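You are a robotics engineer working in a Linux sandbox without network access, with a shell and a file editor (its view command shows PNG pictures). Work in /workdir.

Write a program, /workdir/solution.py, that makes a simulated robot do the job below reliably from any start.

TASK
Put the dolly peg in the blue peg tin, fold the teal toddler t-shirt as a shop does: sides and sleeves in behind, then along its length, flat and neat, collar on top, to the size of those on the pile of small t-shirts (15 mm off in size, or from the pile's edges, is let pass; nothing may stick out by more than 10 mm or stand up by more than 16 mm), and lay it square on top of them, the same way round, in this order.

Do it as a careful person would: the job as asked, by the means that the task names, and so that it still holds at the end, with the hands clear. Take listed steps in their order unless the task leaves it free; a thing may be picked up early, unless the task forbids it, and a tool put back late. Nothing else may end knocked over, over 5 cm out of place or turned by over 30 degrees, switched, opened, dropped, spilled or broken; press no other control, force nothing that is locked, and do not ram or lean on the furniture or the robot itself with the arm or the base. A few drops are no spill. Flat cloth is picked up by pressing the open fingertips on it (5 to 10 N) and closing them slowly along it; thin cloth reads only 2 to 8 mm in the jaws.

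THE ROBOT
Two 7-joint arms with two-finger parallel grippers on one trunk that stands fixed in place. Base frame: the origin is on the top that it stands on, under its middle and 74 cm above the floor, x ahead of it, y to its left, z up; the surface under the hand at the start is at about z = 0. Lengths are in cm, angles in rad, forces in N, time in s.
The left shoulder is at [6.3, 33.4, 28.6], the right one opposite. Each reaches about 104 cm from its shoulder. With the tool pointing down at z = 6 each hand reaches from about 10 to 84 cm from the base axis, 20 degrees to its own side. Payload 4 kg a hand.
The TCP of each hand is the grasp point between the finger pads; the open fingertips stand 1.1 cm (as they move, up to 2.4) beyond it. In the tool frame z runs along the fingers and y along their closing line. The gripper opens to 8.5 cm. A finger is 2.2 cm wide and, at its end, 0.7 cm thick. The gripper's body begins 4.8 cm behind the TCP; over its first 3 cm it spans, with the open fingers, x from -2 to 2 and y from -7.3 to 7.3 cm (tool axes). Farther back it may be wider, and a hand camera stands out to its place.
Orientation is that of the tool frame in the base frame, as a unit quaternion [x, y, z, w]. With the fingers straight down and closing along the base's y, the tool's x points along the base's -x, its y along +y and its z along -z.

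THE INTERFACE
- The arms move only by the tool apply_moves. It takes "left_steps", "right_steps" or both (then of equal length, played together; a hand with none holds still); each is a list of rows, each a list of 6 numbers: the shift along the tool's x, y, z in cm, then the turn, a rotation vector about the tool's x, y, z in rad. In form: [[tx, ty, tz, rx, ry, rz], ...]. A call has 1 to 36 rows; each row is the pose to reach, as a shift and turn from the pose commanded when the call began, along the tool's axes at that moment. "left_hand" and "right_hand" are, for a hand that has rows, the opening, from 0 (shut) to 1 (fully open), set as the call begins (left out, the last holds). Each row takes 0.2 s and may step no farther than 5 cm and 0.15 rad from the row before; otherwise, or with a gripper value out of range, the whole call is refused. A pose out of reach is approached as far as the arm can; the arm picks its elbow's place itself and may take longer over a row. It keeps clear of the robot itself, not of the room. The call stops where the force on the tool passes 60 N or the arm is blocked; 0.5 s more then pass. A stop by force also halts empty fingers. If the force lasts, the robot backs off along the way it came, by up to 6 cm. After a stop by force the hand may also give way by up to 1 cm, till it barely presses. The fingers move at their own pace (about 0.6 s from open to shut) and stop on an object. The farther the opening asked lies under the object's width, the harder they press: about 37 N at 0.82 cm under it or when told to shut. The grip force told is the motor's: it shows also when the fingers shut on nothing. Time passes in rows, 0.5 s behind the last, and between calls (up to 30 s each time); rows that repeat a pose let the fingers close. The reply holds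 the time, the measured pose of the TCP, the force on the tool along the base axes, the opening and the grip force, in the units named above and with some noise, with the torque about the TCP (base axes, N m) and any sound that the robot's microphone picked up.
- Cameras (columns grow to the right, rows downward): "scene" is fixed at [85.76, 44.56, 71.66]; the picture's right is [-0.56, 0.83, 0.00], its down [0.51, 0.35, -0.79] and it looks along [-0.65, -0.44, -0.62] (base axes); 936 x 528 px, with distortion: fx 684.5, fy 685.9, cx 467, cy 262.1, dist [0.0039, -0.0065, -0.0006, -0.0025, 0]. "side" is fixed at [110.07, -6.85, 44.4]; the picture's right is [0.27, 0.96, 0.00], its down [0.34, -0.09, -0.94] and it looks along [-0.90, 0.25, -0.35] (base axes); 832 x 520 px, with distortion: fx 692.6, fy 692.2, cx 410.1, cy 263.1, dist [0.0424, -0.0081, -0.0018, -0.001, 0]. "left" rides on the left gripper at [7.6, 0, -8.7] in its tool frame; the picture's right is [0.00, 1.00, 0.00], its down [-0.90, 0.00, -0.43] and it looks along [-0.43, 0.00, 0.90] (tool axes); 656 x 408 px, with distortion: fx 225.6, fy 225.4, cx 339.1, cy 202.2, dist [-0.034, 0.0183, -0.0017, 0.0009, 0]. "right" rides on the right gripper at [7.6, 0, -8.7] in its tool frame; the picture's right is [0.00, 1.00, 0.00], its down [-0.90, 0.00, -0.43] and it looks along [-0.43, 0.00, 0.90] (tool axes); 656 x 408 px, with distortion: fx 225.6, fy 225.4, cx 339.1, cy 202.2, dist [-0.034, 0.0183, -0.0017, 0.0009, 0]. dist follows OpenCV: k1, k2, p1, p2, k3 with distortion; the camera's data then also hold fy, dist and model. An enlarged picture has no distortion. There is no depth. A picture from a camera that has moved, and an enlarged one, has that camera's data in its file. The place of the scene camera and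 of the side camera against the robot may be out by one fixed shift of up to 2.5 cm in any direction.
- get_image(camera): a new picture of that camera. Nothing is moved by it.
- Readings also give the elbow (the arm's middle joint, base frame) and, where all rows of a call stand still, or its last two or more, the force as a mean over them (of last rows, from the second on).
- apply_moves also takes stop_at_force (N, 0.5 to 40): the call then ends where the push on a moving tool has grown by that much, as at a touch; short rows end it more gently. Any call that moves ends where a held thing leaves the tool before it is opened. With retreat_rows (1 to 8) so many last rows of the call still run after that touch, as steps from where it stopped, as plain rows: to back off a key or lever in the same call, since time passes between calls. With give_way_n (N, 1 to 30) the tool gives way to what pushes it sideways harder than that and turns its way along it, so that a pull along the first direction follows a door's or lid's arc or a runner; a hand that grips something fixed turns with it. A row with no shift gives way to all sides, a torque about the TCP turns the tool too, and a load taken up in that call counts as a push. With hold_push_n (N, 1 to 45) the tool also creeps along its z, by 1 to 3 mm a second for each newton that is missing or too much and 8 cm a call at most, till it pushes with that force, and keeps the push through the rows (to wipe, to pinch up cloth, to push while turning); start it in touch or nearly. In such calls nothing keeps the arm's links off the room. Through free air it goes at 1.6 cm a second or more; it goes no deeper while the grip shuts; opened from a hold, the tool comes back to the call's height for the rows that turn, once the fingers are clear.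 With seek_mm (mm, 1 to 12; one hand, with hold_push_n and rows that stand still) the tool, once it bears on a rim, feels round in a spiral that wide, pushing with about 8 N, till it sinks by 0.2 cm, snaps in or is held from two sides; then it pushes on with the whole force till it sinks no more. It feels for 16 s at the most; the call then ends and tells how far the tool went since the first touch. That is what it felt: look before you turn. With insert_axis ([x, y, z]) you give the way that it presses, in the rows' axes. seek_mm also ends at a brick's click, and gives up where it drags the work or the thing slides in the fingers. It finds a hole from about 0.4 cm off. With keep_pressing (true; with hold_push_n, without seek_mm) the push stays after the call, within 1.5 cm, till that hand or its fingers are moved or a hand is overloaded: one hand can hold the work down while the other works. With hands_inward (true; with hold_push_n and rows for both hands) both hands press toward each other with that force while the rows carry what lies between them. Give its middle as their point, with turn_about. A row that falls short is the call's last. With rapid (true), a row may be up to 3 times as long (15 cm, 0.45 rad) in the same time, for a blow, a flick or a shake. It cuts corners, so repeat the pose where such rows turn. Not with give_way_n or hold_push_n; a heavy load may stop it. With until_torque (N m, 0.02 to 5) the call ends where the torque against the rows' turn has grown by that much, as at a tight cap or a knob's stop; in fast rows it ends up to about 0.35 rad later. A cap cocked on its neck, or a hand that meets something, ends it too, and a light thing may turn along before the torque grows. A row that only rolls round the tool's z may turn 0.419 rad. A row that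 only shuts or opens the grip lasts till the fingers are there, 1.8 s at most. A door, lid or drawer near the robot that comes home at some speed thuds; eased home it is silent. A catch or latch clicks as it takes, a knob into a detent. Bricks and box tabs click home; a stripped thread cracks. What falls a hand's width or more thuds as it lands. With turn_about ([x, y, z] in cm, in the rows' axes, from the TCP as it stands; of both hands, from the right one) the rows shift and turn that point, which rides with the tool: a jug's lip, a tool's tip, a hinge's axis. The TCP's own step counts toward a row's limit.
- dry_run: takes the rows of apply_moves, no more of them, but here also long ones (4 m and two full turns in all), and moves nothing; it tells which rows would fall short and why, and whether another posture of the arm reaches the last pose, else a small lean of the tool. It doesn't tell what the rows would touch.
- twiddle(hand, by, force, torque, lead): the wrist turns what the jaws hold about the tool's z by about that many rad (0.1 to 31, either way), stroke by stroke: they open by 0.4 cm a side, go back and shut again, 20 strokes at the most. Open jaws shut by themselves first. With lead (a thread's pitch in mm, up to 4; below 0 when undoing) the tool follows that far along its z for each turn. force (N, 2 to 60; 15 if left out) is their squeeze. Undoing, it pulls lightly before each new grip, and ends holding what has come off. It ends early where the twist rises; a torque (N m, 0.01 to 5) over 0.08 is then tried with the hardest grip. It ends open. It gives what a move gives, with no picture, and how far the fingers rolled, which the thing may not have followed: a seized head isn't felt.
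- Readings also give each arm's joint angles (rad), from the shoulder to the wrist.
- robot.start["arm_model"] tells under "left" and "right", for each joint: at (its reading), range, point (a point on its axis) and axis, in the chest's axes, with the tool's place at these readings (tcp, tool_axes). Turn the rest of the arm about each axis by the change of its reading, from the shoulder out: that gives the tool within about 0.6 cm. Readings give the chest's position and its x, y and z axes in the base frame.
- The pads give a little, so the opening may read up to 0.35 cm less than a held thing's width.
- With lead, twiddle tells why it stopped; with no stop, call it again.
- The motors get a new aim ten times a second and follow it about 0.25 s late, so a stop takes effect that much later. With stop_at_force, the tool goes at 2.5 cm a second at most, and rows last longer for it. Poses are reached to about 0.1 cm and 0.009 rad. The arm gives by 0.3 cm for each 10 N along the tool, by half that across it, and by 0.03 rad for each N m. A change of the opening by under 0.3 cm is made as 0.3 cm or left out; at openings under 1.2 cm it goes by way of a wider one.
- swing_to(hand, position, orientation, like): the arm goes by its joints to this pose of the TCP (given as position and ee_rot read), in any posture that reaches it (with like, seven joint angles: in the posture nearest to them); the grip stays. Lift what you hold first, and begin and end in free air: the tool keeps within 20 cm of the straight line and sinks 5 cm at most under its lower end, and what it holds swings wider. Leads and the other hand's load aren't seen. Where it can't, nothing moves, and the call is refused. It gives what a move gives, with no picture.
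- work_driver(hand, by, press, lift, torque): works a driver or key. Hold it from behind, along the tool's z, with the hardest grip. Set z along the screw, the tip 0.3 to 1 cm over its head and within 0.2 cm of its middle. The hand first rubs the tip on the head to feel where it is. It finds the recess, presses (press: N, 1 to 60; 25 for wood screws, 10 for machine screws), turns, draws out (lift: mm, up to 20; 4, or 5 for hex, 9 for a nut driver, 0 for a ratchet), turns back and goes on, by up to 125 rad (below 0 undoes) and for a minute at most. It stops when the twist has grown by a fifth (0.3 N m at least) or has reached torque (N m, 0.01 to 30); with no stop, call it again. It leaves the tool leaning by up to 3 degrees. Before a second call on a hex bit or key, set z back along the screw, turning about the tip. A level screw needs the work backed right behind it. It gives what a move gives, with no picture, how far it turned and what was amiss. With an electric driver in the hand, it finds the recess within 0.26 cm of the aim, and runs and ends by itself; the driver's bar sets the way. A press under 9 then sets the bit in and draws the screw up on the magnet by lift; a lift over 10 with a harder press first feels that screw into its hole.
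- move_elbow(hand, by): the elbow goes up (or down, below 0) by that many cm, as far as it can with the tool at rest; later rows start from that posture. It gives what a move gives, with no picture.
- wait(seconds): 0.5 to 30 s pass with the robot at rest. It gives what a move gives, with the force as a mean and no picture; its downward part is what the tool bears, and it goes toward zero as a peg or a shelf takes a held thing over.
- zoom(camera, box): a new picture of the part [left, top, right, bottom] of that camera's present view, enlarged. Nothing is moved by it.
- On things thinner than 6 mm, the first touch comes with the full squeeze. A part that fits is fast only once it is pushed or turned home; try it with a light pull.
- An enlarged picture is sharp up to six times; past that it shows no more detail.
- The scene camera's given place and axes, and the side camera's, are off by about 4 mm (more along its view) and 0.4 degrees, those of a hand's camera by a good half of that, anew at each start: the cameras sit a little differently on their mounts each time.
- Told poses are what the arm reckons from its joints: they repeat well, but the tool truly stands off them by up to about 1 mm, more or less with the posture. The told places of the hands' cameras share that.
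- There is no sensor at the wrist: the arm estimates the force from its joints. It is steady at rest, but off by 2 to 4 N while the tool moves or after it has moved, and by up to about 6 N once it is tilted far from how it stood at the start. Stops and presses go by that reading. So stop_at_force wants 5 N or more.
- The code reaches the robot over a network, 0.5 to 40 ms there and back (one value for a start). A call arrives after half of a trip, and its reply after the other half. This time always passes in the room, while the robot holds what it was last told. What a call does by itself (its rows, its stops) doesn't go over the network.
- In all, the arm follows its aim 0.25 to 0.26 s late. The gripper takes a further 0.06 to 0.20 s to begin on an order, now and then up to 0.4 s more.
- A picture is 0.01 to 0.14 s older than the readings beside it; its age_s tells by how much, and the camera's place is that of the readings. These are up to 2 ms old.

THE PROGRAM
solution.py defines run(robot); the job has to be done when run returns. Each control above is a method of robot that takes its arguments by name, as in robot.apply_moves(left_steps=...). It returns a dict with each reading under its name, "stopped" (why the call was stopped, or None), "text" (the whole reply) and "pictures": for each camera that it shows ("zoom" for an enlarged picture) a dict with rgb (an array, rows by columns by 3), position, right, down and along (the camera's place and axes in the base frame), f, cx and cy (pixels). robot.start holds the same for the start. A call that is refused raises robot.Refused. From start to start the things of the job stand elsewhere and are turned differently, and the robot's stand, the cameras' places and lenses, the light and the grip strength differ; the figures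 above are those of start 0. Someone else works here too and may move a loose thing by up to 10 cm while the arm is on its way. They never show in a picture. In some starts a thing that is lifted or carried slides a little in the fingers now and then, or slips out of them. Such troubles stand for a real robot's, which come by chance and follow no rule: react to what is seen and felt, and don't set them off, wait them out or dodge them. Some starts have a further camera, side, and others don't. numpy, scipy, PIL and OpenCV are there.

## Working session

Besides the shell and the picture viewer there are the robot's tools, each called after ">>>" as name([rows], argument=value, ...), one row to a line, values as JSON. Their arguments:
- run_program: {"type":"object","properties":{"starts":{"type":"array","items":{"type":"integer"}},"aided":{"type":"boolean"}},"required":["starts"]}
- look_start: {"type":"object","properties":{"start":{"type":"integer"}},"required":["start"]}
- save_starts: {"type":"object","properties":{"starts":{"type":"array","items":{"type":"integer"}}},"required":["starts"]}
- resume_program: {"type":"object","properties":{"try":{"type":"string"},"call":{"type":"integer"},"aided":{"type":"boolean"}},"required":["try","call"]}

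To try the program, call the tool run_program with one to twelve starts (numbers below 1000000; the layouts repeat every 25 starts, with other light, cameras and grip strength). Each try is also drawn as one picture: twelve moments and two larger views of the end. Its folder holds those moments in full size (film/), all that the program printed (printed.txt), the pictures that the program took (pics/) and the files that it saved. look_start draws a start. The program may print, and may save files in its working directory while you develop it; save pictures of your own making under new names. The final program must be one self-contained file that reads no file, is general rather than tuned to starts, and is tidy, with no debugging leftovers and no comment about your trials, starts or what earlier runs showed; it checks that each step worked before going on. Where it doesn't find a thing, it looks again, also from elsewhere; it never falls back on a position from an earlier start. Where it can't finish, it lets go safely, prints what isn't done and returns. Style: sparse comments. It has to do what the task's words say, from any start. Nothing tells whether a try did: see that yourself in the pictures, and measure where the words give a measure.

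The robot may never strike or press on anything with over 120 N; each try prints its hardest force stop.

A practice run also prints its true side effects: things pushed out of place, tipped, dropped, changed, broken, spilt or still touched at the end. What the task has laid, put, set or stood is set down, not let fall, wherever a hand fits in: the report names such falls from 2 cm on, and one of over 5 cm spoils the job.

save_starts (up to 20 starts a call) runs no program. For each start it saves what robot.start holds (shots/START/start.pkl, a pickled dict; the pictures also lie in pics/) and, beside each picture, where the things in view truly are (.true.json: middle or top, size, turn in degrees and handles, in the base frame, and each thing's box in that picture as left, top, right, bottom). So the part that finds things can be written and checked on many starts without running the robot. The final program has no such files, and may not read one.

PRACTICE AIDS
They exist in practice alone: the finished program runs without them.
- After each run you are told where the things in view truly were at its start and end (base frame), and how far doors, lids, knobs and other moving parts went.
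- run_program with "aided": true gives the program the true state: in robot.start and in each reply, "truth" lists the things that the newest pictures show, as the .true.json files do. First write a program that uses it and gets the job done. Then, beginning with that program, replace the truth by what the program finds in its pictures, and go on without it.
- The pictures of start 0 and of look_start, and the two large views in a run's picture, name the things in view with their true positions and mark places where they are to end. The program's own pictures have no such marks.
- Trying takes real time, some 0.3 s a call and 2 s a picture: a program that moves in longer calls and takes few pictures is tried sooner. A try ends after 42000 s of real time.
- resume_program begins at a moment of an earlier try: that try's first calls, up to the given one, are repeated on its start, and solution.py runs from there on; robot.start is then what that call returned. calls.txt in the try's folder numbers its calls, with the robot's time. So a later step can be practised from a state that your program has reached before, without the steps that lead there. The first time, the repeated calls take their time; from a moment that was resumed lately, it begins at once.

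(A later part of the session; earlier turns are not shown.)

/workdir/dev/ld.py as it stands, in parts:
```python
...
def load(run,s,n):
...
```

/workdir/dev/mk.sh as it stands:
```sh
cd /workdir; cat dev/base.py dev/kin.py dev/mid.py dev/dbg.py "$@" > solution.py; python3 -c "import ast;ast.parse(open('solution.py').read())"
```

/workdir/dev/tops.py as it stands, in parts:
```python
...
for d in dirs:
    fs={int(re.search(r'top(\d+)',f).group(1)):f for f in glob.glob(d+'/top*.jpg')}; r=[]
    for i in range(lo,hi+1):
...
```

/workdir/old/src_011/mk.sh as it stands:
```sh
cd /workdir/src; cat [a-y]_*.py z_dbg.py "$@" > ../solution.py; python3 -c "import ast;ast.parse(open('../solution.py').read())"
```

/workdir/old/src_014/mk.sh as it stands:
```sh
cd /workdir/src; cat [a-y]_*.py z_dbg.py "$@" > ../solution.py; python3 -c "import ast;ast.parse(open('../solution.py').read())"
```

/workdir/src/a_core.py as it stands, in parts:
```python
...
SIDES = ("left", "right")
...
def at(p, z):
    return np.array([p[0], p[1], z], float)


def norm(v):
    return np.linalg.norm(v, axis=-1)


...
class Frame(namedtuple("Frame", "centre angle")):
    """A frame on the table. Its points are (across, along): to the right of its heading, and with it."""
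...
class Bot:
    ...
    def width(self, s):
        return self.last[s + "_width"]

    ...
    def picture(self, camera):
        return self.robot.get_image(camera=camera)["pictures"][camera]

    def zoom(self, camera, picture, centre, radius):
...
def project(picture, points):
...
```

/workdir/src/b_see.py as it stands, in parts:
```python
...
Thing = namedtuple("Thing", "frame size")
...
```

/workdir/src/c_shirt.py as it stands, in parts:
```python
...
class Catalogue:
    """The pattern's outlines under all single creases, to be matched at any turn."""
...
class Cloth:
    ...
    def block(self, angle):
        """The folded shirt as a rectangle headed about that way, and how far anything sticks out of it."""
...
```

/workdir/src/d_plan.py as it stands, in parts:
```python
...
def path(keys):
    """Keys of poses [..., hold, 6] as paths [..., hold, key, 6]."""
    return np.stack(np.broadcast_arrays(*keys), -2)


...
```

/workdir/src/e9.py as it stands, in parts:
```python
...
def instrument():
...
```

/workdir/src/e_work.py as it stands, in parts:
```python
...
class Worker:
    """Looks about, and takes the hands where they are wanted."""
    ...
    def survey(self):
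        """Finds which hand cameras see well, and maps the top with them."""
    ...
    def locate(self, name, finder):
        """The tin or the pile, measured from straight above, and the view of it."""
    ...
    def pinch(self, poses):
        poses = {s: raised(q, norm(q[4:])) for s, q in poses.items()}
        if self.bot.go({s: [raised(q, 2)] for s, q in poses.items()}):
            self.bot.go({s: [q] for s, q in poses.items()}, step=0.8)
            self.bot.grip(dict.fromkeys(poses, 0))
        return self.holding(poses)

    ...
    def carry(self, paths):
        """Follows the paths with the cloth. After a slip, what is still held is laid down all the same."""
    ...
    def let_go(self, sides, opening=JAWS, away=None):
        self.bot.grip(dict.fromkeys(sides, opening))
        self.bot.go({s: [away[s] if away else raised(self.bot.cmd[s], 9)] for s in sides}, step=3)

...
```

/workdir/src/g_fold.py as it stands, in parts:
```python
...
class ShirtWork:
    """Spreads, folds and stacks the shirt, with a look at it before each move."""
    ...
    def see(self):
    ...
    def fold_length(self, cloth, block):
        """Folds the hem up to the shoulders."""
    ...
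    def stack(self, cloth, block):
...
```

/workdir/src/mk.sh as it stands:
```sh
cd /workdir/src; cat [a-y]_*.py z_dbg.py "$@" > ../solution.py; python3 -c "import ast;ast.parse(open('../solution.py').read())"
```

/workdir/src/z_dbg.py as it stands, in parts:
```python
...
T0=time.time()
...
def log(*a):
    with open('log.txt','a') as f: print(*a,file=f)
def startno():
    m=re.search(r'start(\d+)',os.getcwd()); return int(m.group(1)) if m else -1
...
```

View /workdir/v/s.jpg

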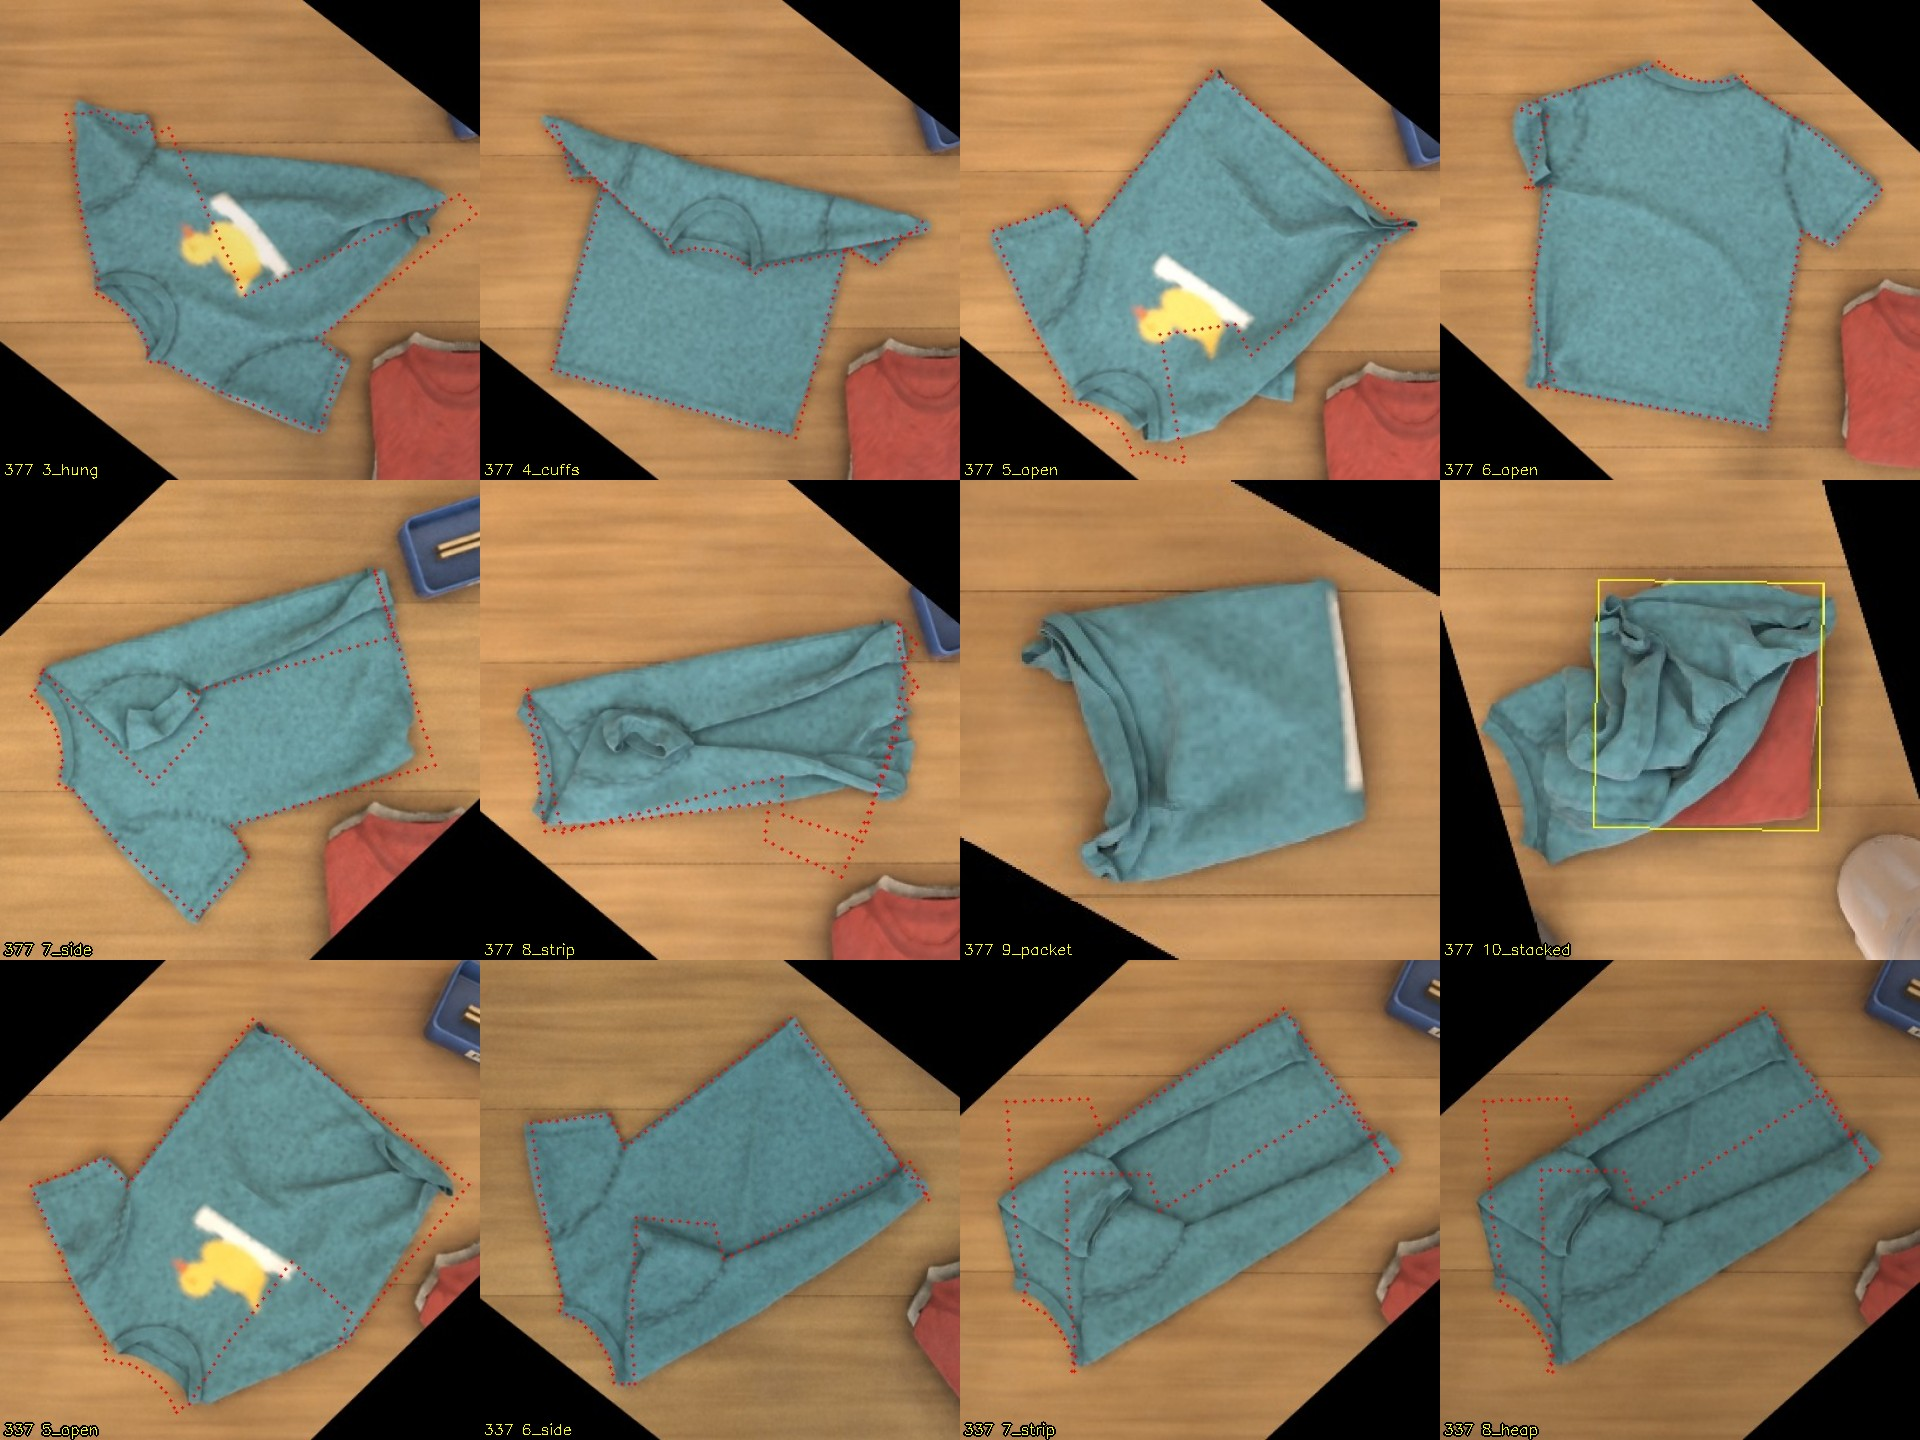

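```bash
cd /workdir; grep -v joints runs/015_start337/log.txt | cut -c1-300 | sed -n '1,8p;28,64p'; grep -n "zoom" runs/015_start337/calls.txt | cut -c1-120; cat src/e8.py; cat dev/mock.py
```

```text
variant {'ROCK': 0, 'EDGE_YAW': 1.5707963267948966, 'PERP': True, 'FOLD_INSET': 0.6, 'PITCH': 0.85, 'ARCH': 0.45, 'LEAN': 0.4, 'WIPE': 0, 'FIRST_LOSS': 3, 'SIDE_LOSS': 3, 'STACK_PITCH': 0.6}
tin [59.91, -29.39] 64.4 [8.1, 15.1] true None None None
peg seen [47.3, -39.7] 292 true None
[   75r  52.1s]    GO CUT STOP  | l [45.9, 51.0, 28.4] w8.53 g0.0 F[0.2, -0.4, -0.2] | r [59.6, -29.9, 3.0] w1.39 g19.9 F[0.2, -0.9, 1.3]
[   77r  54.5s] peg move True  | l [45.9, 51.0, 28.4] w8.53 g0.0 F[0.2, -0.5, -0.2] | r [59.5, -29.9, 12.0] w2.58 g0.0 F[-0.6, 0.4, 0.8]
tin [59.88, -29.41] 64.4 [8.1, 15.1] true None None None
in tin True
pile [28.97, -31.09] 31.0 [17.3, 19.1] true None None None
[  968r 152.6s]  pinch True {'right': [21.86, -13.79, 0.05, 3.81, -0.02, -0.01], 'left': [41.76, 15.6, 0.05, 1.95, 0.0, 0.0]}  | l [41.5, 15.5, 2.6] w0.44 g19.8 F[-0.6, -1.1, 3.4] | r [22.0, -13.6, 2.6] w0.41 g4.5 F[1.4, 0.1, 7.1]
[ 1098r 159.1s]  carry True {'right': [46.41, -20.14, 0.5, 4.14, 0.0, 0.0], 'left': [55.59, 14.14, 0.5, 2.29, 0.0, 0.0]}  | l [55.4, 14.1, 3.0] w0.41 g19.9 F[-2.1, -0.8, 1.5] | r [46.4, -20.1, 2.8] w0.41 g4.8 F[0.2, 0.5, 1.3]
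   -> cuffs angle 345 place [41.3, -0.4] took 281r
[ 1124r 165.5s] SEE 4 cuffs  | l [45.8, 51.0, 28.5] w2.99 g0.1 F[-0.1, -0.9, -0.1] | r [36.8, -4.5, 48.1] w8.53 g0.1 F[-0.6, 0.2, -0.2]
        area 928 print 0 block [39.3, 3.4] 344.9 size [28.9, 29.5] ragged 7.8
        lie [42.1, 2.8] 346 crease 87.2 11.3 misfit 0.51
        corners miss {np.int64(-1): array([0.66450216, 5.85217639]), np.int64(1): array([0.77915669, 0.86585604])} cover {np.int64(-1): array([-23.47119204,  -4.04898412]), np.int64(1): array([-23.29393918,  -0.42974868])} creased True
MOVE open
[ 1150r 175.5s]  pinch True {'left': [28.14, 19.47, 0.05, 2.16, 0.0, 0.0], 'right': [22.35, -5.51, 0.05, 3.76, 0.0, 0.0]}  | l [27.9, 19.4, 2.7] w0.2 g19.2 F[-0.7, -0.8, -0.5] | r [22.4, -5.3, 2.6] w0.31 g19.5 F[0.1, 0.4, 6.5]
[ 1240r 183.2s]  carry True {'left': [60.44, -4.31, 0.5, 1.6, 0.0, 0.0], 'right': [42.31, -22.44, 0.5, 3.21, 0.0, 0.0]}  | l [60.2, -4.4, 2.9] w0.17 g19.5 F[-1.1, -1.2, -0.5] | r [42.4, -22.4, 2.9] w0.31 g19.9 F[-1.5, 0.6, 3.7]
   -> open angle 135 place [39.0, -1.0] took 147r
[ 1278r 191.5s] SEE 5 open  | l [45.9, 51.0, 28.4] w2.96 g0.0 F[0.7, -0.6, -0.9] | r [34.5, -5.2, 48.1] w8.53 g0.1 F[-0.3, 0.3, 0.1]
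        area 1006 print 68 block [38.5, -2.1] 126.2 size [27.6, 36.9] ragged 3.0
        lie [37.5, -3.4] 142 crease 149.6 14.1 misfit 0.70
        corners miss {np.int64(-1): array([1.92460469, 9.56757161]), np.int64(1): array([0.91846051, 0.43446059])} cover {np.int64(-1): array([-18.29122512,   9.79286863]), np.int64(1): array([-26.3163362 , -26.67692097])} creased True
MOVE side
[ 1368r 215.0s]  pinch True {'right': [59.0, -4.02, 0.05, 3.25, 0.05, 0.01], 'left': [42.35, 18.89, 0.05, 1.14, 0.0, 0.0]}  | l [42.1, 18.8, 2.6] w0.31 g19.5 F[0.6, -0.1, 2.9] | r [59.0, -4.1, 2.7] w0.31 g6.1 F[0.8, 0.1, 4.0]
[ 1486r 225.2s]  carry True {'right': [45.43, -19.82, 1.2, 3.42, -0.67, -0.43], 'left': [38.32, 7.53, 1.2, 1.31, -0.74, -0.42]}  | l [39.7, 8.3, 2.9] w0.31 g20.0 F[-1.8, -1.2, 0.3] | r [46.9, -18.9, 2.9] w0.31 g4.9 F[2.1, 0.5, 0.9]
   -> side angle 120 place [46.5, 1.0] took 226r
[ 1510r 233.0s] SEE 6 side  | l [41.9, 4.8, 48.3] w8.53 g0.1 F[-0.3, -0.4, 0.1] | r [45.9, -51.0, 28.3] w2.99 g0.0 F[-0.3, -0.2, 0.1]
        area 896 print 0 block [42.5, 1.0] 115.3 size [24.0, 37.4] ragged 4.1
        lie [39.7, -1.9] 127 crease 174.8 8.1 misfit 0.23
MOVE strip
[ 1532r 243.1s]  pinch True {'right': [61.83, -8.03, 0.05, 4.57, -0.28, -0.02], 'left': [50.84, 19.65, 0.05, 2.43, -0.32, -0.24]}  | l [51.3, 20.2, 2.7] w0.2 g20.3 F[-1.1, -0.3, 0.4] | r [62.5, -8.0, 2.7] w0.2 g20.2 F[-0.9, -0.2, 1.0]
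[ 1579r 247.7s]  carry True {'right': [54.59, -12.59, 1.4, 4.57, 0.72, 0.46], 'left': [34.38, 9.29, 1.4, 2.43, 0.72, 0.45]}  | l [32.6, 8.3, 3.1] w0.17 g19.9 F[0.8, 0.0, -0.2] | r [53.0, -13.5, 3.0] w0.2 g19.5 F[-1.7, 0.1, -1.0]
   -> strip angle 127 place [39.7, -1.9] took 87r
[ 1601r 255.0s] SEE 7 strip  | l [45.9, 51.0, 28.4] w2.96 g0.0 F[1.1, 0.2, -0.1] | r [35.2, -6.0, 48.1] w8.53 g0.1 F[-0.7, 0.4, 0.3]
        area 727 print 0 block [40.7, -0.9] 123.2 size [19.4, 38.7] ragged 1.3
        lie [37.1, -3.9] 124 crease 178.3 4.9 misfit 0.79
MOVE packet
   NO ROUTE [11.5, 11.6, 13.0, 13.0]
[ 1608r 260.8s] SEE 8 heap  | l [45.9, 50.9, 28.4] w2.96 g0.1 F[1.1, 0.1, 0.0] | r [35.6, -6.6, 48.1] w8.53 g0.2 F[-0.2, 0.8, 0.7]
        area 709 print 0 block [40.8, -0.8] 123.1 size [19.2, 38.3] ragged 1.4
        lie [37.0, -3.9] 124 crease 178.5 4.7 misfit 0.83
        corners miss {np.int64(-1): array([3.93369334, 3.50431733]), np.int64(1): array([0.70390315, 7.84748226])} cover {np.int64(-1): array([-0.32690451,  5.15106583]), np.int64(1): array([-10.22504853,  -9.02876931])} creased True
MOVE open
[ 1716r 278.2s]  pinch True {'right': [57.29, -11.04, 0.05, 6.06, 0.01, -0.0], 'left': [42.38, 11.7, 0.05, 3.67, -0.0, -0.0]}  | l [42.2, 11.6, 2.9] w0.44 g4.6 F[-0.5, 0.2, 4.7] | r [57.4, -10.9, 2.8] w0.54 g4.7 F[-0.5, 0.0, 7.7]
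11:11 23.8 s zoom
15:15 33.9 s zoom
32:32 58.0 s zoom
36:36 61.8 s zoom
40:40 65.3 s zoom
56:56 102.0 s zoom
72:72 134.8 s zoom
87:87 165.6 s zoom
102:102 191.6 s zoom
118:118 233.1 s zoom
133:133 255.1 s zoom
137:137 260.9 s zoom
154:154 297.3 s zoom
171:171 343.0 s zoom
187:187 390.8 s zoom
204:204 430.4 s zoom
219:219 458.2 s zoom
235:235 491.2 s zoom
def run(robot):
    b=Bot(robot); rng=np.random.default_rng(startno()); out=[]
    home={s:pose((40,28*SIGN[s]),25,b.arm[s].inward(np.array([40,28*SIGN[s]]))) for s in SIDES}
    for s in SIDES: b.swing(s,home[s]); log(b.last[s+'_joint angles'],b.last[s+'_elbow'],b.arm[s].joints(b.cmd[s])[0])
    t0=time.time()
    while time.time()-t0<100:
        mode=rng.integers(3); q={}
        if mode==0:
            c=np.array([rng.uniform(15,55),rng.uniform(-30,30)]); h=rng.uniform(-20,200)*math.pi/180; L=rng.uniform(11,30); z=rng.choice([0.1,5,22]); sp=rng.choice([0,.15,.3]); pit=rng.choice([0,0,.5,-.5,.9,-.9])
            for s in SIDES:
                w=along(h)*SIGN[s]; p=c+w*L/2; i=b.arm[s].inward(p); y=i+wrap(heading(w)-i)
                q[s]=b.arm[s].eased(pose(p,z,y,-w*sp+pit*left_of(along(h))))
        elif mode==1:
            s=SIDES[rng.integers(2)]; p=b.arm[s].base+rng.uniform(6,22)*along(-SIGN[s]*rng.uniform(-.3,1.5)); i=b.arm[s].inward(p)
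            q[s]=b.arm[s].eased(pose(p,rng.choice([0.1,10,22]),i+rng.uniform(-2.8,2.8),rng.uniform(-.5,.5,2)))
            o=OTHER[s]; q[o]=pose((40,45*SIGN[o]),30,home[o][3])
        else:
            s=SIDES[rng.integers(2)]; p=rng.uniform(6,20)*along(rng.uniform(-1.8,1.8)); i=b.arm[s].inward(p)
            q[s]=b.arm[s].eased(pose(p,rng.choice([0.1,10,40]),i+rng.uniform(-3,3)))
            o=OTHER[s]; q[o]=pose((40,45*SIGN[o]),30,home[o][3])
        if min(b.arm[s].joints(q[s])[2] for s in SIDES)<0: continue
        paths={s:np.vstack([b.arm[s].eased(np.linspace(b.cmd[s],raised(q[s],5),5)[1:]),q[s]]) for s in SIDES}
        ok=b.can(paths); out.append((mode,paths,ok,b.verdict))
    keep('out',out); print(len(out))
    for tgt in ((25,-5),(50,20),(20,15),(40,-28)):
        p=np.array(tgt,float); q=b.arm['right'].eased(pose(p,10,b.arm['right'].inward(p)+1,(0.3,0.3)))
        ok=b.go({'right':[q],'left':[pose((40,48),30,home['left'][3])]}); log(ok,b.last['right_joint angles'],b.last['right_elbow'],b.arm['right'].joints(q)[0].round(1),b.arm['right'].twist(q).round(2),(b.measured('right')-q).round(2))
import sys,os,pickle,time; sys.path.insert(0,'/workdir'); sys.path.insert(0,'/workdir/dev')
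import numpy as np,cv2,math,glob
from scipy.spatial.transform import Rotation as Rot
exec(''.join(open(f).read() for f in sorted(glob.glob('/workdir/src/[a-y]_*.py'))))
ROOMS=pickle.load(open('/workdir/dev/rooms.pkl','rb'))
def log(*a): pass
TEAL=(115,170,175)
KINDS=[f'arm{i}' for i in range(5,18)]+[f'body{i}' for i in range(7,18)]+[f'own{i}' for i in range(10,18)]+[f'room{i}' for i in range(10,18)]+['reach','twist']
def kind(j): return 'cross' if j==0 else 'LR'[(j-1)//42]+':'+KINDS[(j-1)%42]
def layers(frame,crease):
    p=dense(PATTERN,0.5); b=crease.beyond(p)[:,None]; n=along(crease.angle); on=p-b*n
    out=[]
    for m,q in ((b[:,0]<0,p),(b[:,0]>0,crease.mirrored(p))):
        if m.any():
            k=int(np.argmax(m&~np.roll(m,1))); out.append(frame.place(np.roll(q,-k,0)[np.roll(m,-k)]))
    return out
class Mock:
    class Refused(Exception): pass
    def __init__(s,n):
        s.start=pickle.load(open(f'/workdir/shots/{n}/start.pkl','rb')); s.room=ROOMS[n]; T=s.room['truth']
        s.st=dict(s.start); s.st['text']=''; s.st['stopped']=None; s.ncall=0; s.worst=0; s.worker=None
        F=lambda t,a=0:Frame(xy(T[t]['centre']),math.radians(T[t]['yaw']+a))
        s.tin,s.pile,s.peg=F('blue peg tin'),F('folded red t-shirt',90),F('dolly peg'); s.cloth=[s.room['heap']]; s.cz=0.5; s.print=None; s.pegz=1; s.q={}
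        s.pegheld=None
    def rep(s,**k): s.ncall+=1; return dict(s.st,**k)
    def setp(s,h,p,r,q7=None):
        s.st[h+'_position']=[float(v) for v in p]; s.st[h+'_ee_rot']=list(r.as_quat())
        if q7 is not None: s.st[h+'_joint angles']=[0]*6+[q7]
        b=s.worker.bot; keep=b.last; b.last=s.st; q=b.measured(h); b.last=keep
        s.st[h+'_joint angles']=[0]*6+[SIGN[h]*float(b.arm[h].twist(q))]; s.q[h]=q
    def swing_to(s,hand,position,orientation,like):
        s.setp(hand,np.array(position),Rot.from_quat(orientation),like[6]); s.st['time']+=6; return s.rep()
    def apply_moves(s,**k):
        hs=[h for h in SIDES if h+'_steps' in k]; n=len(k[hs[0]+'_steps']); assert 1<=n<=36 and all(len(k[h+'_steps'])==n for h in hs)
        assert all(h in hs for h in SIDES if h+'_hand' in k)
        base={h:(np.array(s.st[h+'_position']),Rot.from_quat(s.st[h+'_ee_rot'])) for h in hs}
        for h in hs:
            if h+'_hand' in k:
                w=k[h+'_hand']*8.5; s.st[h+'_width']=max(.3,w)
                if abs(w-0.9)<.01: s.st[h+'_width']=1.3; s.pegheld=h; print('   peg off',(s.peg.local(s.q[h][:2])).round(2))
                elif s.pegheld==h: s.pegheld=None; s.peg=Frame(s.q[h][:2],s.q[h][3]); print('   peg in tin at',s.tin.local(s.peg.centre).round(1),round(wrap(s.peg.angle-s.tin.angle),2))
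        P=[]
        for i in range(n):
            for h in hs:
                r=np.array(k[h+'_steps'][i]); prev=np.array(k[h+'_steps'][i-1]) if i else np.zeros(6)
                a=(Rot.from_rotvec(prev[3:]).inv()*Rot.from_rotvec(r[3:])).magnitude()
                assert np.linalg.norm(r[:3]-prev[:3])<=5 and a<=.15,(prev,r,a)
                s.setp(h,base[h][0]+base[h][1].apply(r[:3]),base[h][1]*Rot.from_rotvec(r[3:]))
            P.append([s.q[h] for h in SIDES])
        f=s.worker.planner.faults(np.array(P))
        if f.max()>3 and s.st['time']>0 and not (s.worker.room.tin and min(norm(q[:2]-s.tin.centre) for q in P[-1])<4):
            i,j=np.unravel_index(f.argmax(),f.shape); print('   FAULT',round(f.max(),1),kind(j),np.round(P[i],1).tolist())
        s.st['time']=round(s.st['time']+.2*n+.5,2); return s.rep()
    def dry_run(s,**k): return s.rep(text='every row is in reach')
    def cam(s,h):
        p,r=np.array(s.st[h+'_position']),Rot.from_quat(s.st[h+'_ee_rot'])
        return dict(position=p+r.apply([7.6,0,-8.7]),right=r.apply([0,1,0]),down=r.apply(unit([-.9,0,-.43])),along=r.apply(unit([-.43,0,.9])),f=225.6,cx=339.1,cy=202.2)
    def polys(s):
        yield s.room['top'],0,(200,158,104)
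        for o in s.room['others']: yield o,1,(40,40,40)
        yield s.tin.place(rectangle((8,15))),3.2,(60,85,150)
        yield s.pile.place([(-8.6,-9.5),(8.6,-9.5),(8.6,7.5),(4.8,9.5),(-4.8,9.5),(-8.6,7.5)]),3.2,(190,90,80)
        if not s.pegheld:
            if norm(s.peg.centre-s.tin.centre)>4: yield s.peg.place(rectangle((2.6,10.2))),1,(140,110,73)
            yield s.peg.place(rectangle((1.4,9))),1,(235,190,125); yield s.peg.place([(-.17,-4.5),(.17,-4.5),(.17,1),(-.17,1)]),1,(90,70,46)
        for c in s.cloth: yield c,s.cz,TEAL
        if s.print is not None: yield s.print,s.cz,(240,240,235)
    def draw(s,pic):
        im=np.zeros((408,656,3),np.uint8); im[:]=(150,75,40)
        for poly,z,col in s.polys():
            poly=dense(np.asarray(poly),2.0); uv=project(pic,np.c_[poly,np.full(len(poly),z)]); uv=uv[np.isfinite(uv).all(1)]
            if len(uv)>2: cv2.fillPoly(im,[np.clip(uv*8,-3e4,3e4).astype(np.int32)],col,cv2.LINE_AA,3)
        pic['rgb']=im; return pic
    def get_image(s,camera): return s.rep(pictures={camera:s.draw(s.cam(camera))})
    def zoom(s,camera,box):
        p=s.cam(camera); k=min(656/(box[2]-box[0]),408/(box[3]-box[1]))
        p.update(f=p['f']*k,cx=328+(p['cx']-(box[0]+box[2])/2)*k,cy=204+(p['cy']-(box[1]+box[3])/2)*k)
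        return s.rep(pictures={'zoom':s.draw(p)})
def trial(n,seed=0,peg=True):
    M=Mock(n); rng=np.random.default_rng(seed); W=Worker(M); M.worker=W; ims=[]; t0=time.time()
    for h in SIDES: M.q[h]=W.bot.cmd[h]
    handle=W.handle; got={}
    def h2(routes,*a):
        r=handle(routes,*a); got['r']=r[0]; return r
    W.handle=h2
    class SW(ShirtWork):
        hung=0
        def move(self,stage,keys,costs,frames,middle,*a):
            self.planner.tried.clear(); t=time.time(); ok=super().move(stage,keys,costs,frames,middle,*a); r=got['r']
            if not ok:
                print(f'  {stage}: NO ROUTE'); self.fails=getattr(self,'fails',0)+1
                for f,p in sorted(self.planner.tried,key=lambda t:t[0].max())[:2]:
                    i,j=np.unravel_index(f.argmax(),f.shape); print('      best',round(f.max(),1),kind(j),'key',i,'of',len(p),np.round(p[i],1).tolist())
                if self.fails>2: raise Trouble('stuck')
                return ok
            f=Frame(np.reshape(frames.centre,(-1,2))[r.index],self.angle); M.print=None; M.cz=.5; w=self.width/2
            c0=np.broadcast_to(costs,np.size(frames.angle))[r.index]
            print(f'  {stage:7s} cost {c0:5.1f}+{r.cost-c0:4.1f} at {f.centre.round()} {math.degrees(f.angle):4.0f} hands {r.hands} pinch lean {norm(r.poses[1,r.hands,4:]).round(2)} max lean {norm(r.poses[:,r.hands,4:]).max(0).round(2)} end {norm(r.poses[-2,r.hands,4:]).round(2)} {time.time()-t:.1f}s')
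            if stage=='kite': M.cloth=[f.place([(0,1),(8,-24),(7,-35),(0,-44),(-7,-35),(-9,-22)])]
            if stage in('hung','cuffs'):
                self.hung+=1
                if stage=='hung':
                    k=rng.choice([-1,1]); a,b=CUFF*(k,1),HEM*(-k,1); nrm=unit(left_of(b-a))*rng.choice([-1,1]); cr=Crease(heading(nrm),a@nrm)
                    g=Frame(0,f.angle+math.pi/2-heading(nrm)); M.cloth=layers(Frame(f.centre-g.way((a+b)/2),g.angle),cr)
                else: M.cloth=layers(Frame(f.place([0,-9.7]),f.angle),Crease(math.pi/2,9.7))
            if stage=='open':
                M.cloth=[f.place(PATTERN)]
                if rng.random()<.5: M.print=f.place(rectangle((10,7))+(0,4))
            if stage=='side':
                M.cloth=layers(f,side_crease(-np.sign(middle[0]),w))
            if stage=='strip': M.cloth=[f.place(np.clip(PATTERN,(-w,-99),(w,99)))]
            if stage=='packet':
                g=Frame(f.place([0,38.3/2-19.8]),f.angle); M.cloth=[g.place(np.clip(PATTERN,(-w,19.8-self.length),(w,99)))]; M.cz=1
            if stage=='stacked':
                g=Frame(f.place([0,self.length/2-19.8]),f.angle); M.cloth=[g.place(np.clip(PATTERN,(-w,19.8-self.length),(w,99)))]; M.cz=5.1; M.print=g.place(rectangle((10,7))+(0,4))
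            im=np.zeros(TABLE.shape+(3,),np.uint8)
            for poly,z,col in M.polys(): im[TABLE.filled(poly)]=col[::-1]
            im[self.room.to_posts<0]=255
            for h,col in zip(r.hands,[[(0,255,255),(255,0,255)][h] for h in r.hands]):
                cv2.polylines(im,[TABLE.cells(r.poses[:,h,:2])[:,::-1].astype(np.int32)],False,col,1)
            im=im[10:,40:240].copy(); cv2.putText(im,f'{n} {stage} {r.cost:.0f}',(2,14),0,.5,(255,255,255),1); ims.append(im)
            if len(ims)>11: raise Trouble('too many')
            return ok
    try:
        shots=W.survey()
        if peg: PegWork(W).run(shots)
        else: M.peg=M.tin
        SW(W,shots).run(); res='done'
    except Trouble as e: res=f'TROUBLE {e}'
    print(n,res,'calls',M.ncall,'sim',round(M.st['time']),'cpu',round(time.time()-t0),flush=True)
    return ims
if __name__=='__main__':
    L=[int(a) for a in sys.argv[2].split(',')] if len(sys.argv)>2 and sys.argv[2]!='all' else list(ROOMS)
    for n in L:
        print('layout',n); ims=trial(n,n,'nopeg' not in sys.argv); ims=(ims+[np.zeros((170,200,3),np.uint8)]*8)[:8]
        cv2.imwrite(f'/workdir/v/m{n}.png',np.hstack(ims))
```

```bash
cd /workdir; ls shots | tr '\n' ' '; python3 - <<'E'
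import json,glob
for s in range(25):
    fs=glob.glob(f'/workdir/shots/{s}/pics/*.true.json')
    T={}
    for f in fs:
        d=json.load(open(f))
        for t in (d if isinstance(d,list) else d.get('things',d)):
            T[t['name']]=t
    import pickle
    st=pickle.load(open(f'/workdir/shots/{s}/start.pkl','rb')) if fs else None
    g=lambda n:(T[n].get('centre'),T[n].get('yaw')) if n in T else None
    print(s,'pile',g('folded red t-shirt'),'tin',g('blue peg tin'),'base',st and [round(v,1) for v in st['arm_model']['left']['point'][0]])
print(T.get('folded red t-shirt')); print(T.get('teal toddler t-shirt'))
E
```

```text
0 1 10 11 12 13 14 15 16 17 18 19 2 20 21 22 23 24 3 4 5 6 7 8 9 0 pile ([27.5, -19.0, 3.0], -65.0) tin ([42.7, 11.6, 1.8], 165.0) base [6.0, 33.0, -12.8]
1 pile ([48.3, -9.9, 3.0], -21.0) tin ([46.1, 21.7, 1.8], 7.0) base [6.0, 33.0, -12.8]
2 pile ([21.6, -17.6, 3.0], -91.0) tin ([59.0, -24.9, 1.8], -72.0) base [6.0, 33.0, -12.8]
3 pile ([30.3, -14.7, 3.0], -68.0) tin ([48.9, 13.3, 1.8], -58.0) base [6.0, 33.0, -12.8]
4 pile ([42.5, -12.1, 3.0], 12.0) tin ([51.6, 25.3, 1.8], -21.0) base [6.0, 33.0, -12.8]
5 pile ([16.7, -12.8, 3.0], -59.0) tin ([45.9, -4.5, 1.8], -40.0) base [6.0, 33.0, -12.8]
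6 pile ([46.3, -13.5, 3.0], -15.0) tin ([44.7, 23.6, 1.8], -44.0) base [6.0, 33.0, -12.8]
7 pile ([20.6, -16.9, 3.0], -54.0) tin ([43.5, 9.6, 1.8], -52.0) base [6.0, 33.0, -12.8]
8 pile ([49.2, -8.3, 3.0], 4.0) tin ([45.0, 27.4, 1.8], -18.0) base [6.0, 33.0, -12.8]
9 pile ([18.7, -15.8, 3.0], -79.0) tin ([54.0, -18.1, 1.8], 110.0) base [6.0, 33.0, -12.8]
10 pile ([21.5, -18.0, 3.0], -29.0) tin ([49.4, 3.7, 1.8], -47.0) base [6.0, 33.0, -12.8]
11 pile ([22.6, -43.9, 3.0], -22.0) tin ([48.2, -18.5, 1.8], -22.0) base [6.0, 33.0, -12.8]
12 pile ([29.1, -31.1, 3.0], -59.0) tin ([59.9, -29.5, 1.8], -115.0) base [6.0, 33.0, -12.8]
13 pile ([50.1, 20.2, 3.0], 13.0) tin ([20.2, 53.4, 1.8], 77.0) base [6.0, 33.0, -12.8]
14 pile ([29.3, -15.7, 3.0], -50.0) tin ([48.3, 6.8, 1.8], -13.0) base [6.0, 33.0, -12.8]
15 pile ([46.5, -17.4, 3.0], -1.0) tin ([52.6, 25.9, 1.8], -14.0) base [6.0, 33.0, -12.8]
16 pile ([25.8, -12.7, 3.0], -30.0) tin ([53.0, 8.3, 1.8], -73.0) base [6.0, 33.0, -12.8]
17 pile ([19.4, -14.5, 3.0], -59.0) tin ([40.7, 2.8, 1.8], 115.0) base [6.0, 33.0, -12.8]
18 pile ([25.2, -23.6, 3.0], -109.0) tin ([60.9, -19.9, 1.8], 65.0) base [6.0, 33.0, -12.8]
19 pile ([22.4, -19.3, 3.0], -80.0) tin ([58.1, 3.8, 1.8], -53.0) base [6.0, 33.0, -12.8]
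20 pile ([41.7, -13.4, 3.0], 2.0) tin ([42.1, 18.6, 1.8], 180.0) base [6.0, 33.0, -12.8]
21 pile ([24.7, -25.3, 3.0], -101.0) tin ([53.4, -24.9, 1.8], -126.0) base [6.0, 33.0, -12.8]
22 pile ([25.8, -36.1, 3.0], -94.0) tin ([48.9, -27.7, 1.8], -93.0) base [6.0, 33.0, -12.8]
23 pile ([49.5, -14.0, 3.0], 2.0) tin ([53.7, 21.1, 1.8], -35.0) base [6.0, 33.0, -12.8]
24 pile ([28.3, -29.4, 3.0], -61.0) tin ([57.6, -29.2, 1.8], -126.0) base [6.0, 33.0, -12.8]
{'name': 'folded red t-shirt', 'centre': [28.3, -29.4, 3.0], 'size': [18.0, 19.9, 2.0], 'yaw': -61.0, 'tilt': 0, 'foot_top_z': [2.0, 4.1], 'box': [42, -18, 219, 100]}
{'name': 'teal toddler t-shirt', 'centre': [38.6, -4.1, 2.3], 'corners': [[37.6, 8.0, 0.5], [27.2, -9.0, 1.4], [41.5, -15.1, 2.4], [48.6, -7.5, 0.3]], 'top_z': 6.0, 'own_corners': [[29.5, -3.7, 0.2], [34.8, -11.2, 1.5], [41.8, -14.0, 1.1], [37.8, 6.7, 0.1]], 'lies_open': 0.24, 'neck': [48.1, -10.0, 1.5], 'box': [254, 15, 385, 154]}
```

```bash
cd /workdir; mkdir -p cache; cat > src/e10.py <<'E'
def setup(robot,n,stage,angle,place):
    instrument()
    W=Worker(robot); f=f'/workdir/cache/{n}.pkl'
    un=lambda t:(tuple(t.frame),t.size); th=lambda t:Thing(Frame(*t[0]),t[1])
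    if os.path.exists(f):
        room,W.colours,W.eyes,tin,pile=pickle.load(open(f,'rb')); W.room.__dict__.update(room); W.room.tin,W.room.pile=th(tin),th(pile)
    else:
        W.survey(); W.locate('pile',find_pile)
        pickle.dump(({k:v for k,v in W.room.__dict__.items() if k not in('tin','pile')},W.colours,W.eyes,un(W.room.tin),un(W.room.pile)),open(f,'wb'))
    S=ShirtWork.__new__(ShirtWork); S.worker,S.room,S.planner=W,W.room,W.planner
    S.catalogue,S.chance=Catalogue(),np.random.default_rng(1); S.place=np.array(place,float); S.pile=W.room.pile
    S.width,S.length=S.pile.size+0.5; S.stage,S.angle=stage,math.radians(angle)
    return W,S
NP=[0]
def save(rgb,tag):
    NP[0]+=1; im=np.ascontiguousarray(np.asarray(rgb)[...,::-1]); im=cv2.resize(im,(480,300),interpolation=cv2.INTER_AREA)
    cv2.putText(im,tag,(3,14),0,.5,(0,0,0),3); cv2.putText(im,tag,(3,14),0,.5,(0,255,255),1); cv2.imwrite(f'k{NP[0]:03d}.jpg',im,[1,90])
def peek(b,tag,sides=SIDES):
    for s in sides: save(b.robot.zoom(camera=s,box=[239,170,439,295])['pictures']['zoom']['rgb'],f'{tag} {s[0]} w{b.width(s)}')
def far(b,tag,p,r=18,cams=('side',)):
    st=pickle.load(open(f'/workdir/runs/cams{startno()}.pkl','rb')) if os.path.exists(f'/workdir/runs/cams{startno()}.pkl') else None
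    if st is None:
        st={}
        for c in ('side','scene'):
            try: st[c]=b.picture(c)
            except b.robot.Refused: pass
        pickle.dump(st,open(f'/workdir/runs/cams{startno()}.pkl','wb'))
    for c in cams:
        pic=st.get(c) or st['scene']; c=c if c in st else 'scene'; uv=project(pic,p); R=r*pic['f']/norm(np.array(p)-pic['position']); h,w=pic['rgb'].shape[:2]
        u,v=np.clip(uv[0],R,w-R),np.clip(uv[1],R*.625,h-R*.625)
        save(b.robot.zoom(camera=c,box=[int(u-R),int(v-R*.625),int(u+R),int(v+R*.625)])['pictures']['zoom']['rgb'],tag)
def watch(W):
    b=W.bot; pinch,carry,let_go=Worker.pinch,Worker.carry,Worker.let_go
    mid=lambda sides:np.mean([b.cmd[s][:3] for s in sides],0)
    def pinch2(self,poses):
        ok=pinch(self,poses); peek(b,'pinch',poses); return ok
    def carry2(self,paths):
        ok=carry(self,paths); peek(b,'end',paths); far(b,'end',mid(paths)); return ok
    def let_go2(self,sides,*a,**k):
        p=mid(sides); let_go(self,sides,*a,**k); far(b,'left',p)
    Worker.pinch,Worker.carry,Worker.let_go=pinch2,carry2,let_go2
def pop():
    L=open('/workdir/q.txt').read().strip().split('\n'); open('/workdir/q.txt','w').write('\n'.join(L[1:])); log('Q',L[0]); return eval(L[0])
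def run(robot):
    try: experiment(robot)
    except Exception:
        import traceback; log(traceback.format_exc()); print('CRASH',traceback.format_exc())
    log('end',round(time.time()-T0))
E
cat > src/x1.txt <<'E'
SLACK=3.5
def experiment(robot):
    W,S=setup(robot,337,'strip',123,(40.7,-1)); watch(W)
    c=S.see(); b=c.block(S.angle); S.fold_length(c,b)
    c=S.see(); b=c.block(S.angle); S.stack(c,b)
    c=S.see(); far(W.bot,'final',at(S.pile.frame.centre,4),14,('side','scene'))
E
cat > dev/ks.py <<'E'
import sys,glob,cv2,numpy as np,re
# ks.py cols width dir...
k,w=int(sys.argv[1]),int(sys.argv[2]); ims=[]
for a in sys.argv[3:]:
    for d in sorted(glob.glob(f'/workdir/runs/{a}*')):
        import os
        for f in sorted(glob.glob(d+'/k*.jpg')+glob.glob(d+'/top*.jpg'),key=os.path.getmtime):
            im=cv2.imread(f); h=int(w*.625)
            if '/top' in f:
                if os.environ.get('NOTOP'): continue
                im=cv2.resize(im,(h,h),interpolation=cv2.INTER_AREA); im=np.hstack([im,np.zeros((h,w-h,3),np.uint8)]); cv2.putText(im,d.split('/')[-1],(h+2,14),0,.4,(0,255,255),1)
            ims.append(cv2.resize(im,(w,h),interpolation=cv2.INTER_AREA))
        while len(ims)%k: ims.append(ims[0]*0)
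cv2.imwrite('/workdir/v/s.jpg',np.vstack([np.hstack(ims[i:i+k]) for i in range(0,len(ims),k)]),[1,88])
E
sh src/mk.sh e9.py e10.py x1.txt
```

```text
(no output)
```

>>> resume_program(try="015_start337", call=133, aided=true)

```text
start 337: the program ran to its end; ended at 338 s after 68 calls; force stops 0; side effects: none; picture: runs/016_start337/film.png
truly, at the start (base frame, cm): dolly peg middle [47.3, -39.7, 0.8], turned -67.0 degrees; peg tin top [59.9, -29.5, 0.4], turned -115.0 degrees; teal toddler t-shirt middle [38.8, -4.7, 2.3], its own corners (two of the hem, then the upper outer ends) [[30.9, -9.2, 0.2], [39.3, -12.7, 1.5], [46.7, -11.5, 1.1], [32.5, 4.0, 0.1]], the middle of its top edge [50.1, -4.8, 1.5], 24% lying open; folded red t-shirt middle [29.1, -31.1, 3.0], turned -59.0 degrees; folded cream t-shirt middle [29.8, -31.5, 1.0], turned -61.0 degrees; blue peg tin middle [59.9, -29.5, 1.8], turned -115.0 degrees
truly, at the end (base frame, cm): dolly peg middle [59.8, -29.5, 1.2], turned -116.0 degrees; peg tin top [59.9, -29.5, 0.4], turned -115.0 degrees; teal toddler t-shirt middle [23.9, -27.4, 4.0], its own corners (two of the hem, then the upper outer ends) [[31.2, -22.3, 5.0], [40.4, -32.4, 6.3], [24.5, -21.6, 4.0], [19.6, -22.5, 0.7]], the middle of its top edge [13.4, -21.6, 0.2], 39% lying open; brown carton back top flap middle [43.4, 56.5, 1.1], turned to 0.0 degrees (shut 90.0, open 0.0); brown carton right top flap middle [43.0, 53.0, 0.4], turned to -0.0 degrees (shut 90.0, open 0.0); brown carton back wall middle [34.5, 56.5, 1.1], turned to 178.0 degrees (shut 90.0, open 0.0); brown carton right wall middle [34.5, 53.0, 0.4], turned to 2.0 degrees (shut 90.0, open 0.0); green tape gun middle [37.9,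 34.2, 2.9], turned 5.0 degrees; brown carton right bottom flap middle [26.0, 53.0, 0.4], turned to -0.0 degrees (shut 90.0, open 0.0); brown carton back bottom flap middle [25.6, 56.5, 1.1], turned to 0.0 degrees (shut 90.0, open 0.0); brown carton front top flap middle [43.4, 71.5, 0.2], turned to 0.0 degrees (shut 90.0, open 0.0); brown carton left top flap middle [43.0, 75.0, 0.8], turned to 0.0 degrees (shut 90.0, open 0.0); brown carton left wall middle [34.5, 75.0, 0.8], turned to 2.0 degrees (shut 90.0, open 0.0); brown carton left bottom flap middle [26.0, 75.0, 0.8], turned to 0.0 degrees (shut 90.0, open 0.0)
truly, parts that move: brown carton back top flap turns from 90 (shut) to 0 (open) degrees: 0 at the start, 0 to 0 on the way, 0 at the end; brown carton right top flap turns from 90 (shut) to 0 (open) degrees: -0 at the start, -0 to -0 on the way, -0 at the end; brown carton back wall turns from 90 (shut) to 0 (open) degrees: 178 at the start, 178 to 178 on the way, 178 at the end; brown carton right wall turns from 90 (shut) to 0 (open) degrees: 2 at the start, 2 to 2 on the way, 2 at the end; brown carton right bottom flap turns from 90 (shut) to 0 (open) degrees: -0 at the start, -0 to -0 on the way, -0 at the end; brown carton back bottom flap turns from 90 (shut) to 0 (open) degrees: 0 at the start, 0 to 0 on the way, 0 at the end; brown carton front top flap turns from 90 (shut) to 0 (open) degrees: 0 at the start, 0 to 0 on the way, 0 at the end; brown carton left top flap turns from 90 (shut) to 0 (open) degrees: 0 at the start, 0 to 0 on the way, 0 at the end
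```

```bash
cd /workdir; grep -v joints runs/016_start337/log.txt | cut -c1-300; python3 dev/ks.py 4 480 016
```

```text
variant None
   swing left [32.5, 27.2, 45.8, 2.9, 0.2, -0.0] True
   swing right [32.5, -27.2, 45.8, 3.4, 0.2, 0.0] True
pile [28.97, -31.11] 31.0 [17.3, 19.0] true [29.1, -31.1, 3.0] -59.0 [18.0, 19.9, 2.0]
[  820r 273.0s] SEE 1 strip  | l [46.0, 51.0, 28.3] w8.53 g0.0 F[0.9, -0.9, 0.4] | r [36.3, -5.0, 48.0] w8.53 g0.1 F[-0.7, -0.3, 0.0]
        tee [[55.1,-12.8,1.2],[47.4,-20.5,1.5],[40.5,8.2,1.1],[34.8,9.6,1.3]] neck [28.4,11.9,0.3] top 3.3 open 0.61
        area 728 print 0 block [40.8, -0.9] 123.2 size [19.4, 38.7] ragged 1.3 | true centre [40.7, -0.7, 0.8] size None yaw None
        lie [36.6, -4.7] 300 crease 2.5 4.1 misfit 0.88
MOVE packet
[  853r 285.3s]  pinch True {'right': [45.51, -20.93, 0.05, 3.71, 0.06, 0.04], 'left': [56.35, -11.92, 0.05, 3.72, -0.06, -0.04]}  | l [56.4, -11.9, 2.8] w0.41 g20.0 F[-0.4, 1.2, 4.3] | r [45.5, -21.0, 2.8] w0.31 g19.3 F[-2.5, 1.4, 9.6]
        tee [[55.1,-12.6,2.0],[47.0,-19.9,2.4],[41.0,7.4,1.1],[35.4,9.0,1.3]] neck [29.0,11.4,0.3] top 3.3 open 0.6
[  889r 288.8s]  carry True {'right': [25.03, 10.43, 2.0, 3.73, 0.32, -0.37], 'left': [37.63, 16.74, 2.0, 3.72, 0.18, -0.43]}  | l [37.0, 17.7, 4.1] w0.37 g19.9 F[-1.0, -0.3, -1.6] | r [24.3, 11.2, 4.0] w0.31 g20.0 F[0.8, -0.2, 1.2]
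        tee [[35.9,16.7,3.3],[26.0,12.1,3.6],[40.9,7.6,0.8],[35.2,9.3,0.9]] neck [28.9,11.5,0.3] top 4.1 open 0.29
   -> packet angle 123 place [35.4, 7.3] took 91r
[  916r 298.3s] SEE 2 packet  | l [30.9, 11.3, 48.1] w8.47 g0.1 F[0.2, 0.6, -1.1] | r [46.0, -51.0, 28.4] w2.99 g0.0 F[0.3, 0.3, 1.3]
        tee [[35.9,18.4,0.2],[24.5,13.1,0.2],[40.9,7.6,0.9],[35.3,9.2,1.0]] neck [28.9,11.5,0.2] top 3.8 open 0.32
        area 365 print 0 block [35.3, 8.1] 122.2 size [19.2, 20.1] ragged 0.3 | true centre [36.3, 6.3, 1.2] size None yaw None
pile [28.99, -31.07] 31.0 [17.3, 19.1] true [29.1, -31.1, 3.0] -59.0 [18.0, 19.9, 2.0]
MOVE stacked
[ 1008r 319.3s]  pinch True {'right': [25.36, 10.8, 0.05, 3.7, 0.06, 0.04], 'left': [37.21, 18.26, 0.05, 3.7, -0.07, -0.04]}  | l [37.3, 18.3, 2.8] w0.37 g19.5 F[0.9, -2.1, 9.0] | r [25.4, 10.7, 3.0] w0.51 g4.7 F[0.3, -1.8, 10.9]
        tee [[36.1,18.9,0.1],[24.3,12.6,0.7],[40.6,8.2,0.9],[35.0,9.9,1.0]] neck [28.7,12.0,0.2] top 3.8 open 0.3
[ 1102r 327.9s]  carry True {'right': [37.6, -34.07, 5.8, 5.25, -0.55, -0.25], 'left': [30.4, -22.07, 5.8, 5.15, -0.54, -0.43]}  | l [31.4, -21.1, 7.7] w0.31 g19.7 F[-0.1, -1.0, -0.6] | r [38.8, -33.6, 7.7] w0.41 g2.1 F[1.0, -0.3, 1.0]
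        tee [[29.9,-22.9,6.2],[38.3,-36.4,8.7],[24.5,-21.6,4.0],[19.6,-22.5,0.6]] neck [13.3,-21.6,0.2] top 8.7 open 0.36
   -> stacked angle 31 place [29.0, -31.1] took 206r
[ 1132r 337.8s] SEE 3 stacked  | l [46.0, 51.0, 28.2] w3.03 g0.0 F[0.5, -1.0, -0.2] | r [25.4, -31.3, 48.3] w8.53 g0.0 F[-0.1, -1.1, 0.4]
        tee [[31.2,-22.3,5.0],[40.4,-32.4,6.3],[24.5,-21.6,4.0],[19.6,-22.5,0.7]] neck [13.4,-21.6,0.2] top 8.0 open 0.39
        area 408 print 0 block [27.7, -28.0] -5.1 size [17.0, 27.5] ragged 3.6 | true centre [23.9, -27.4, 4.0] size None yaw None
        corners vs pile [[6.8, 6.8], [2.7, -3.2], [-13.5, -5.9], [-9.4, 4.1]]
end 1133
```

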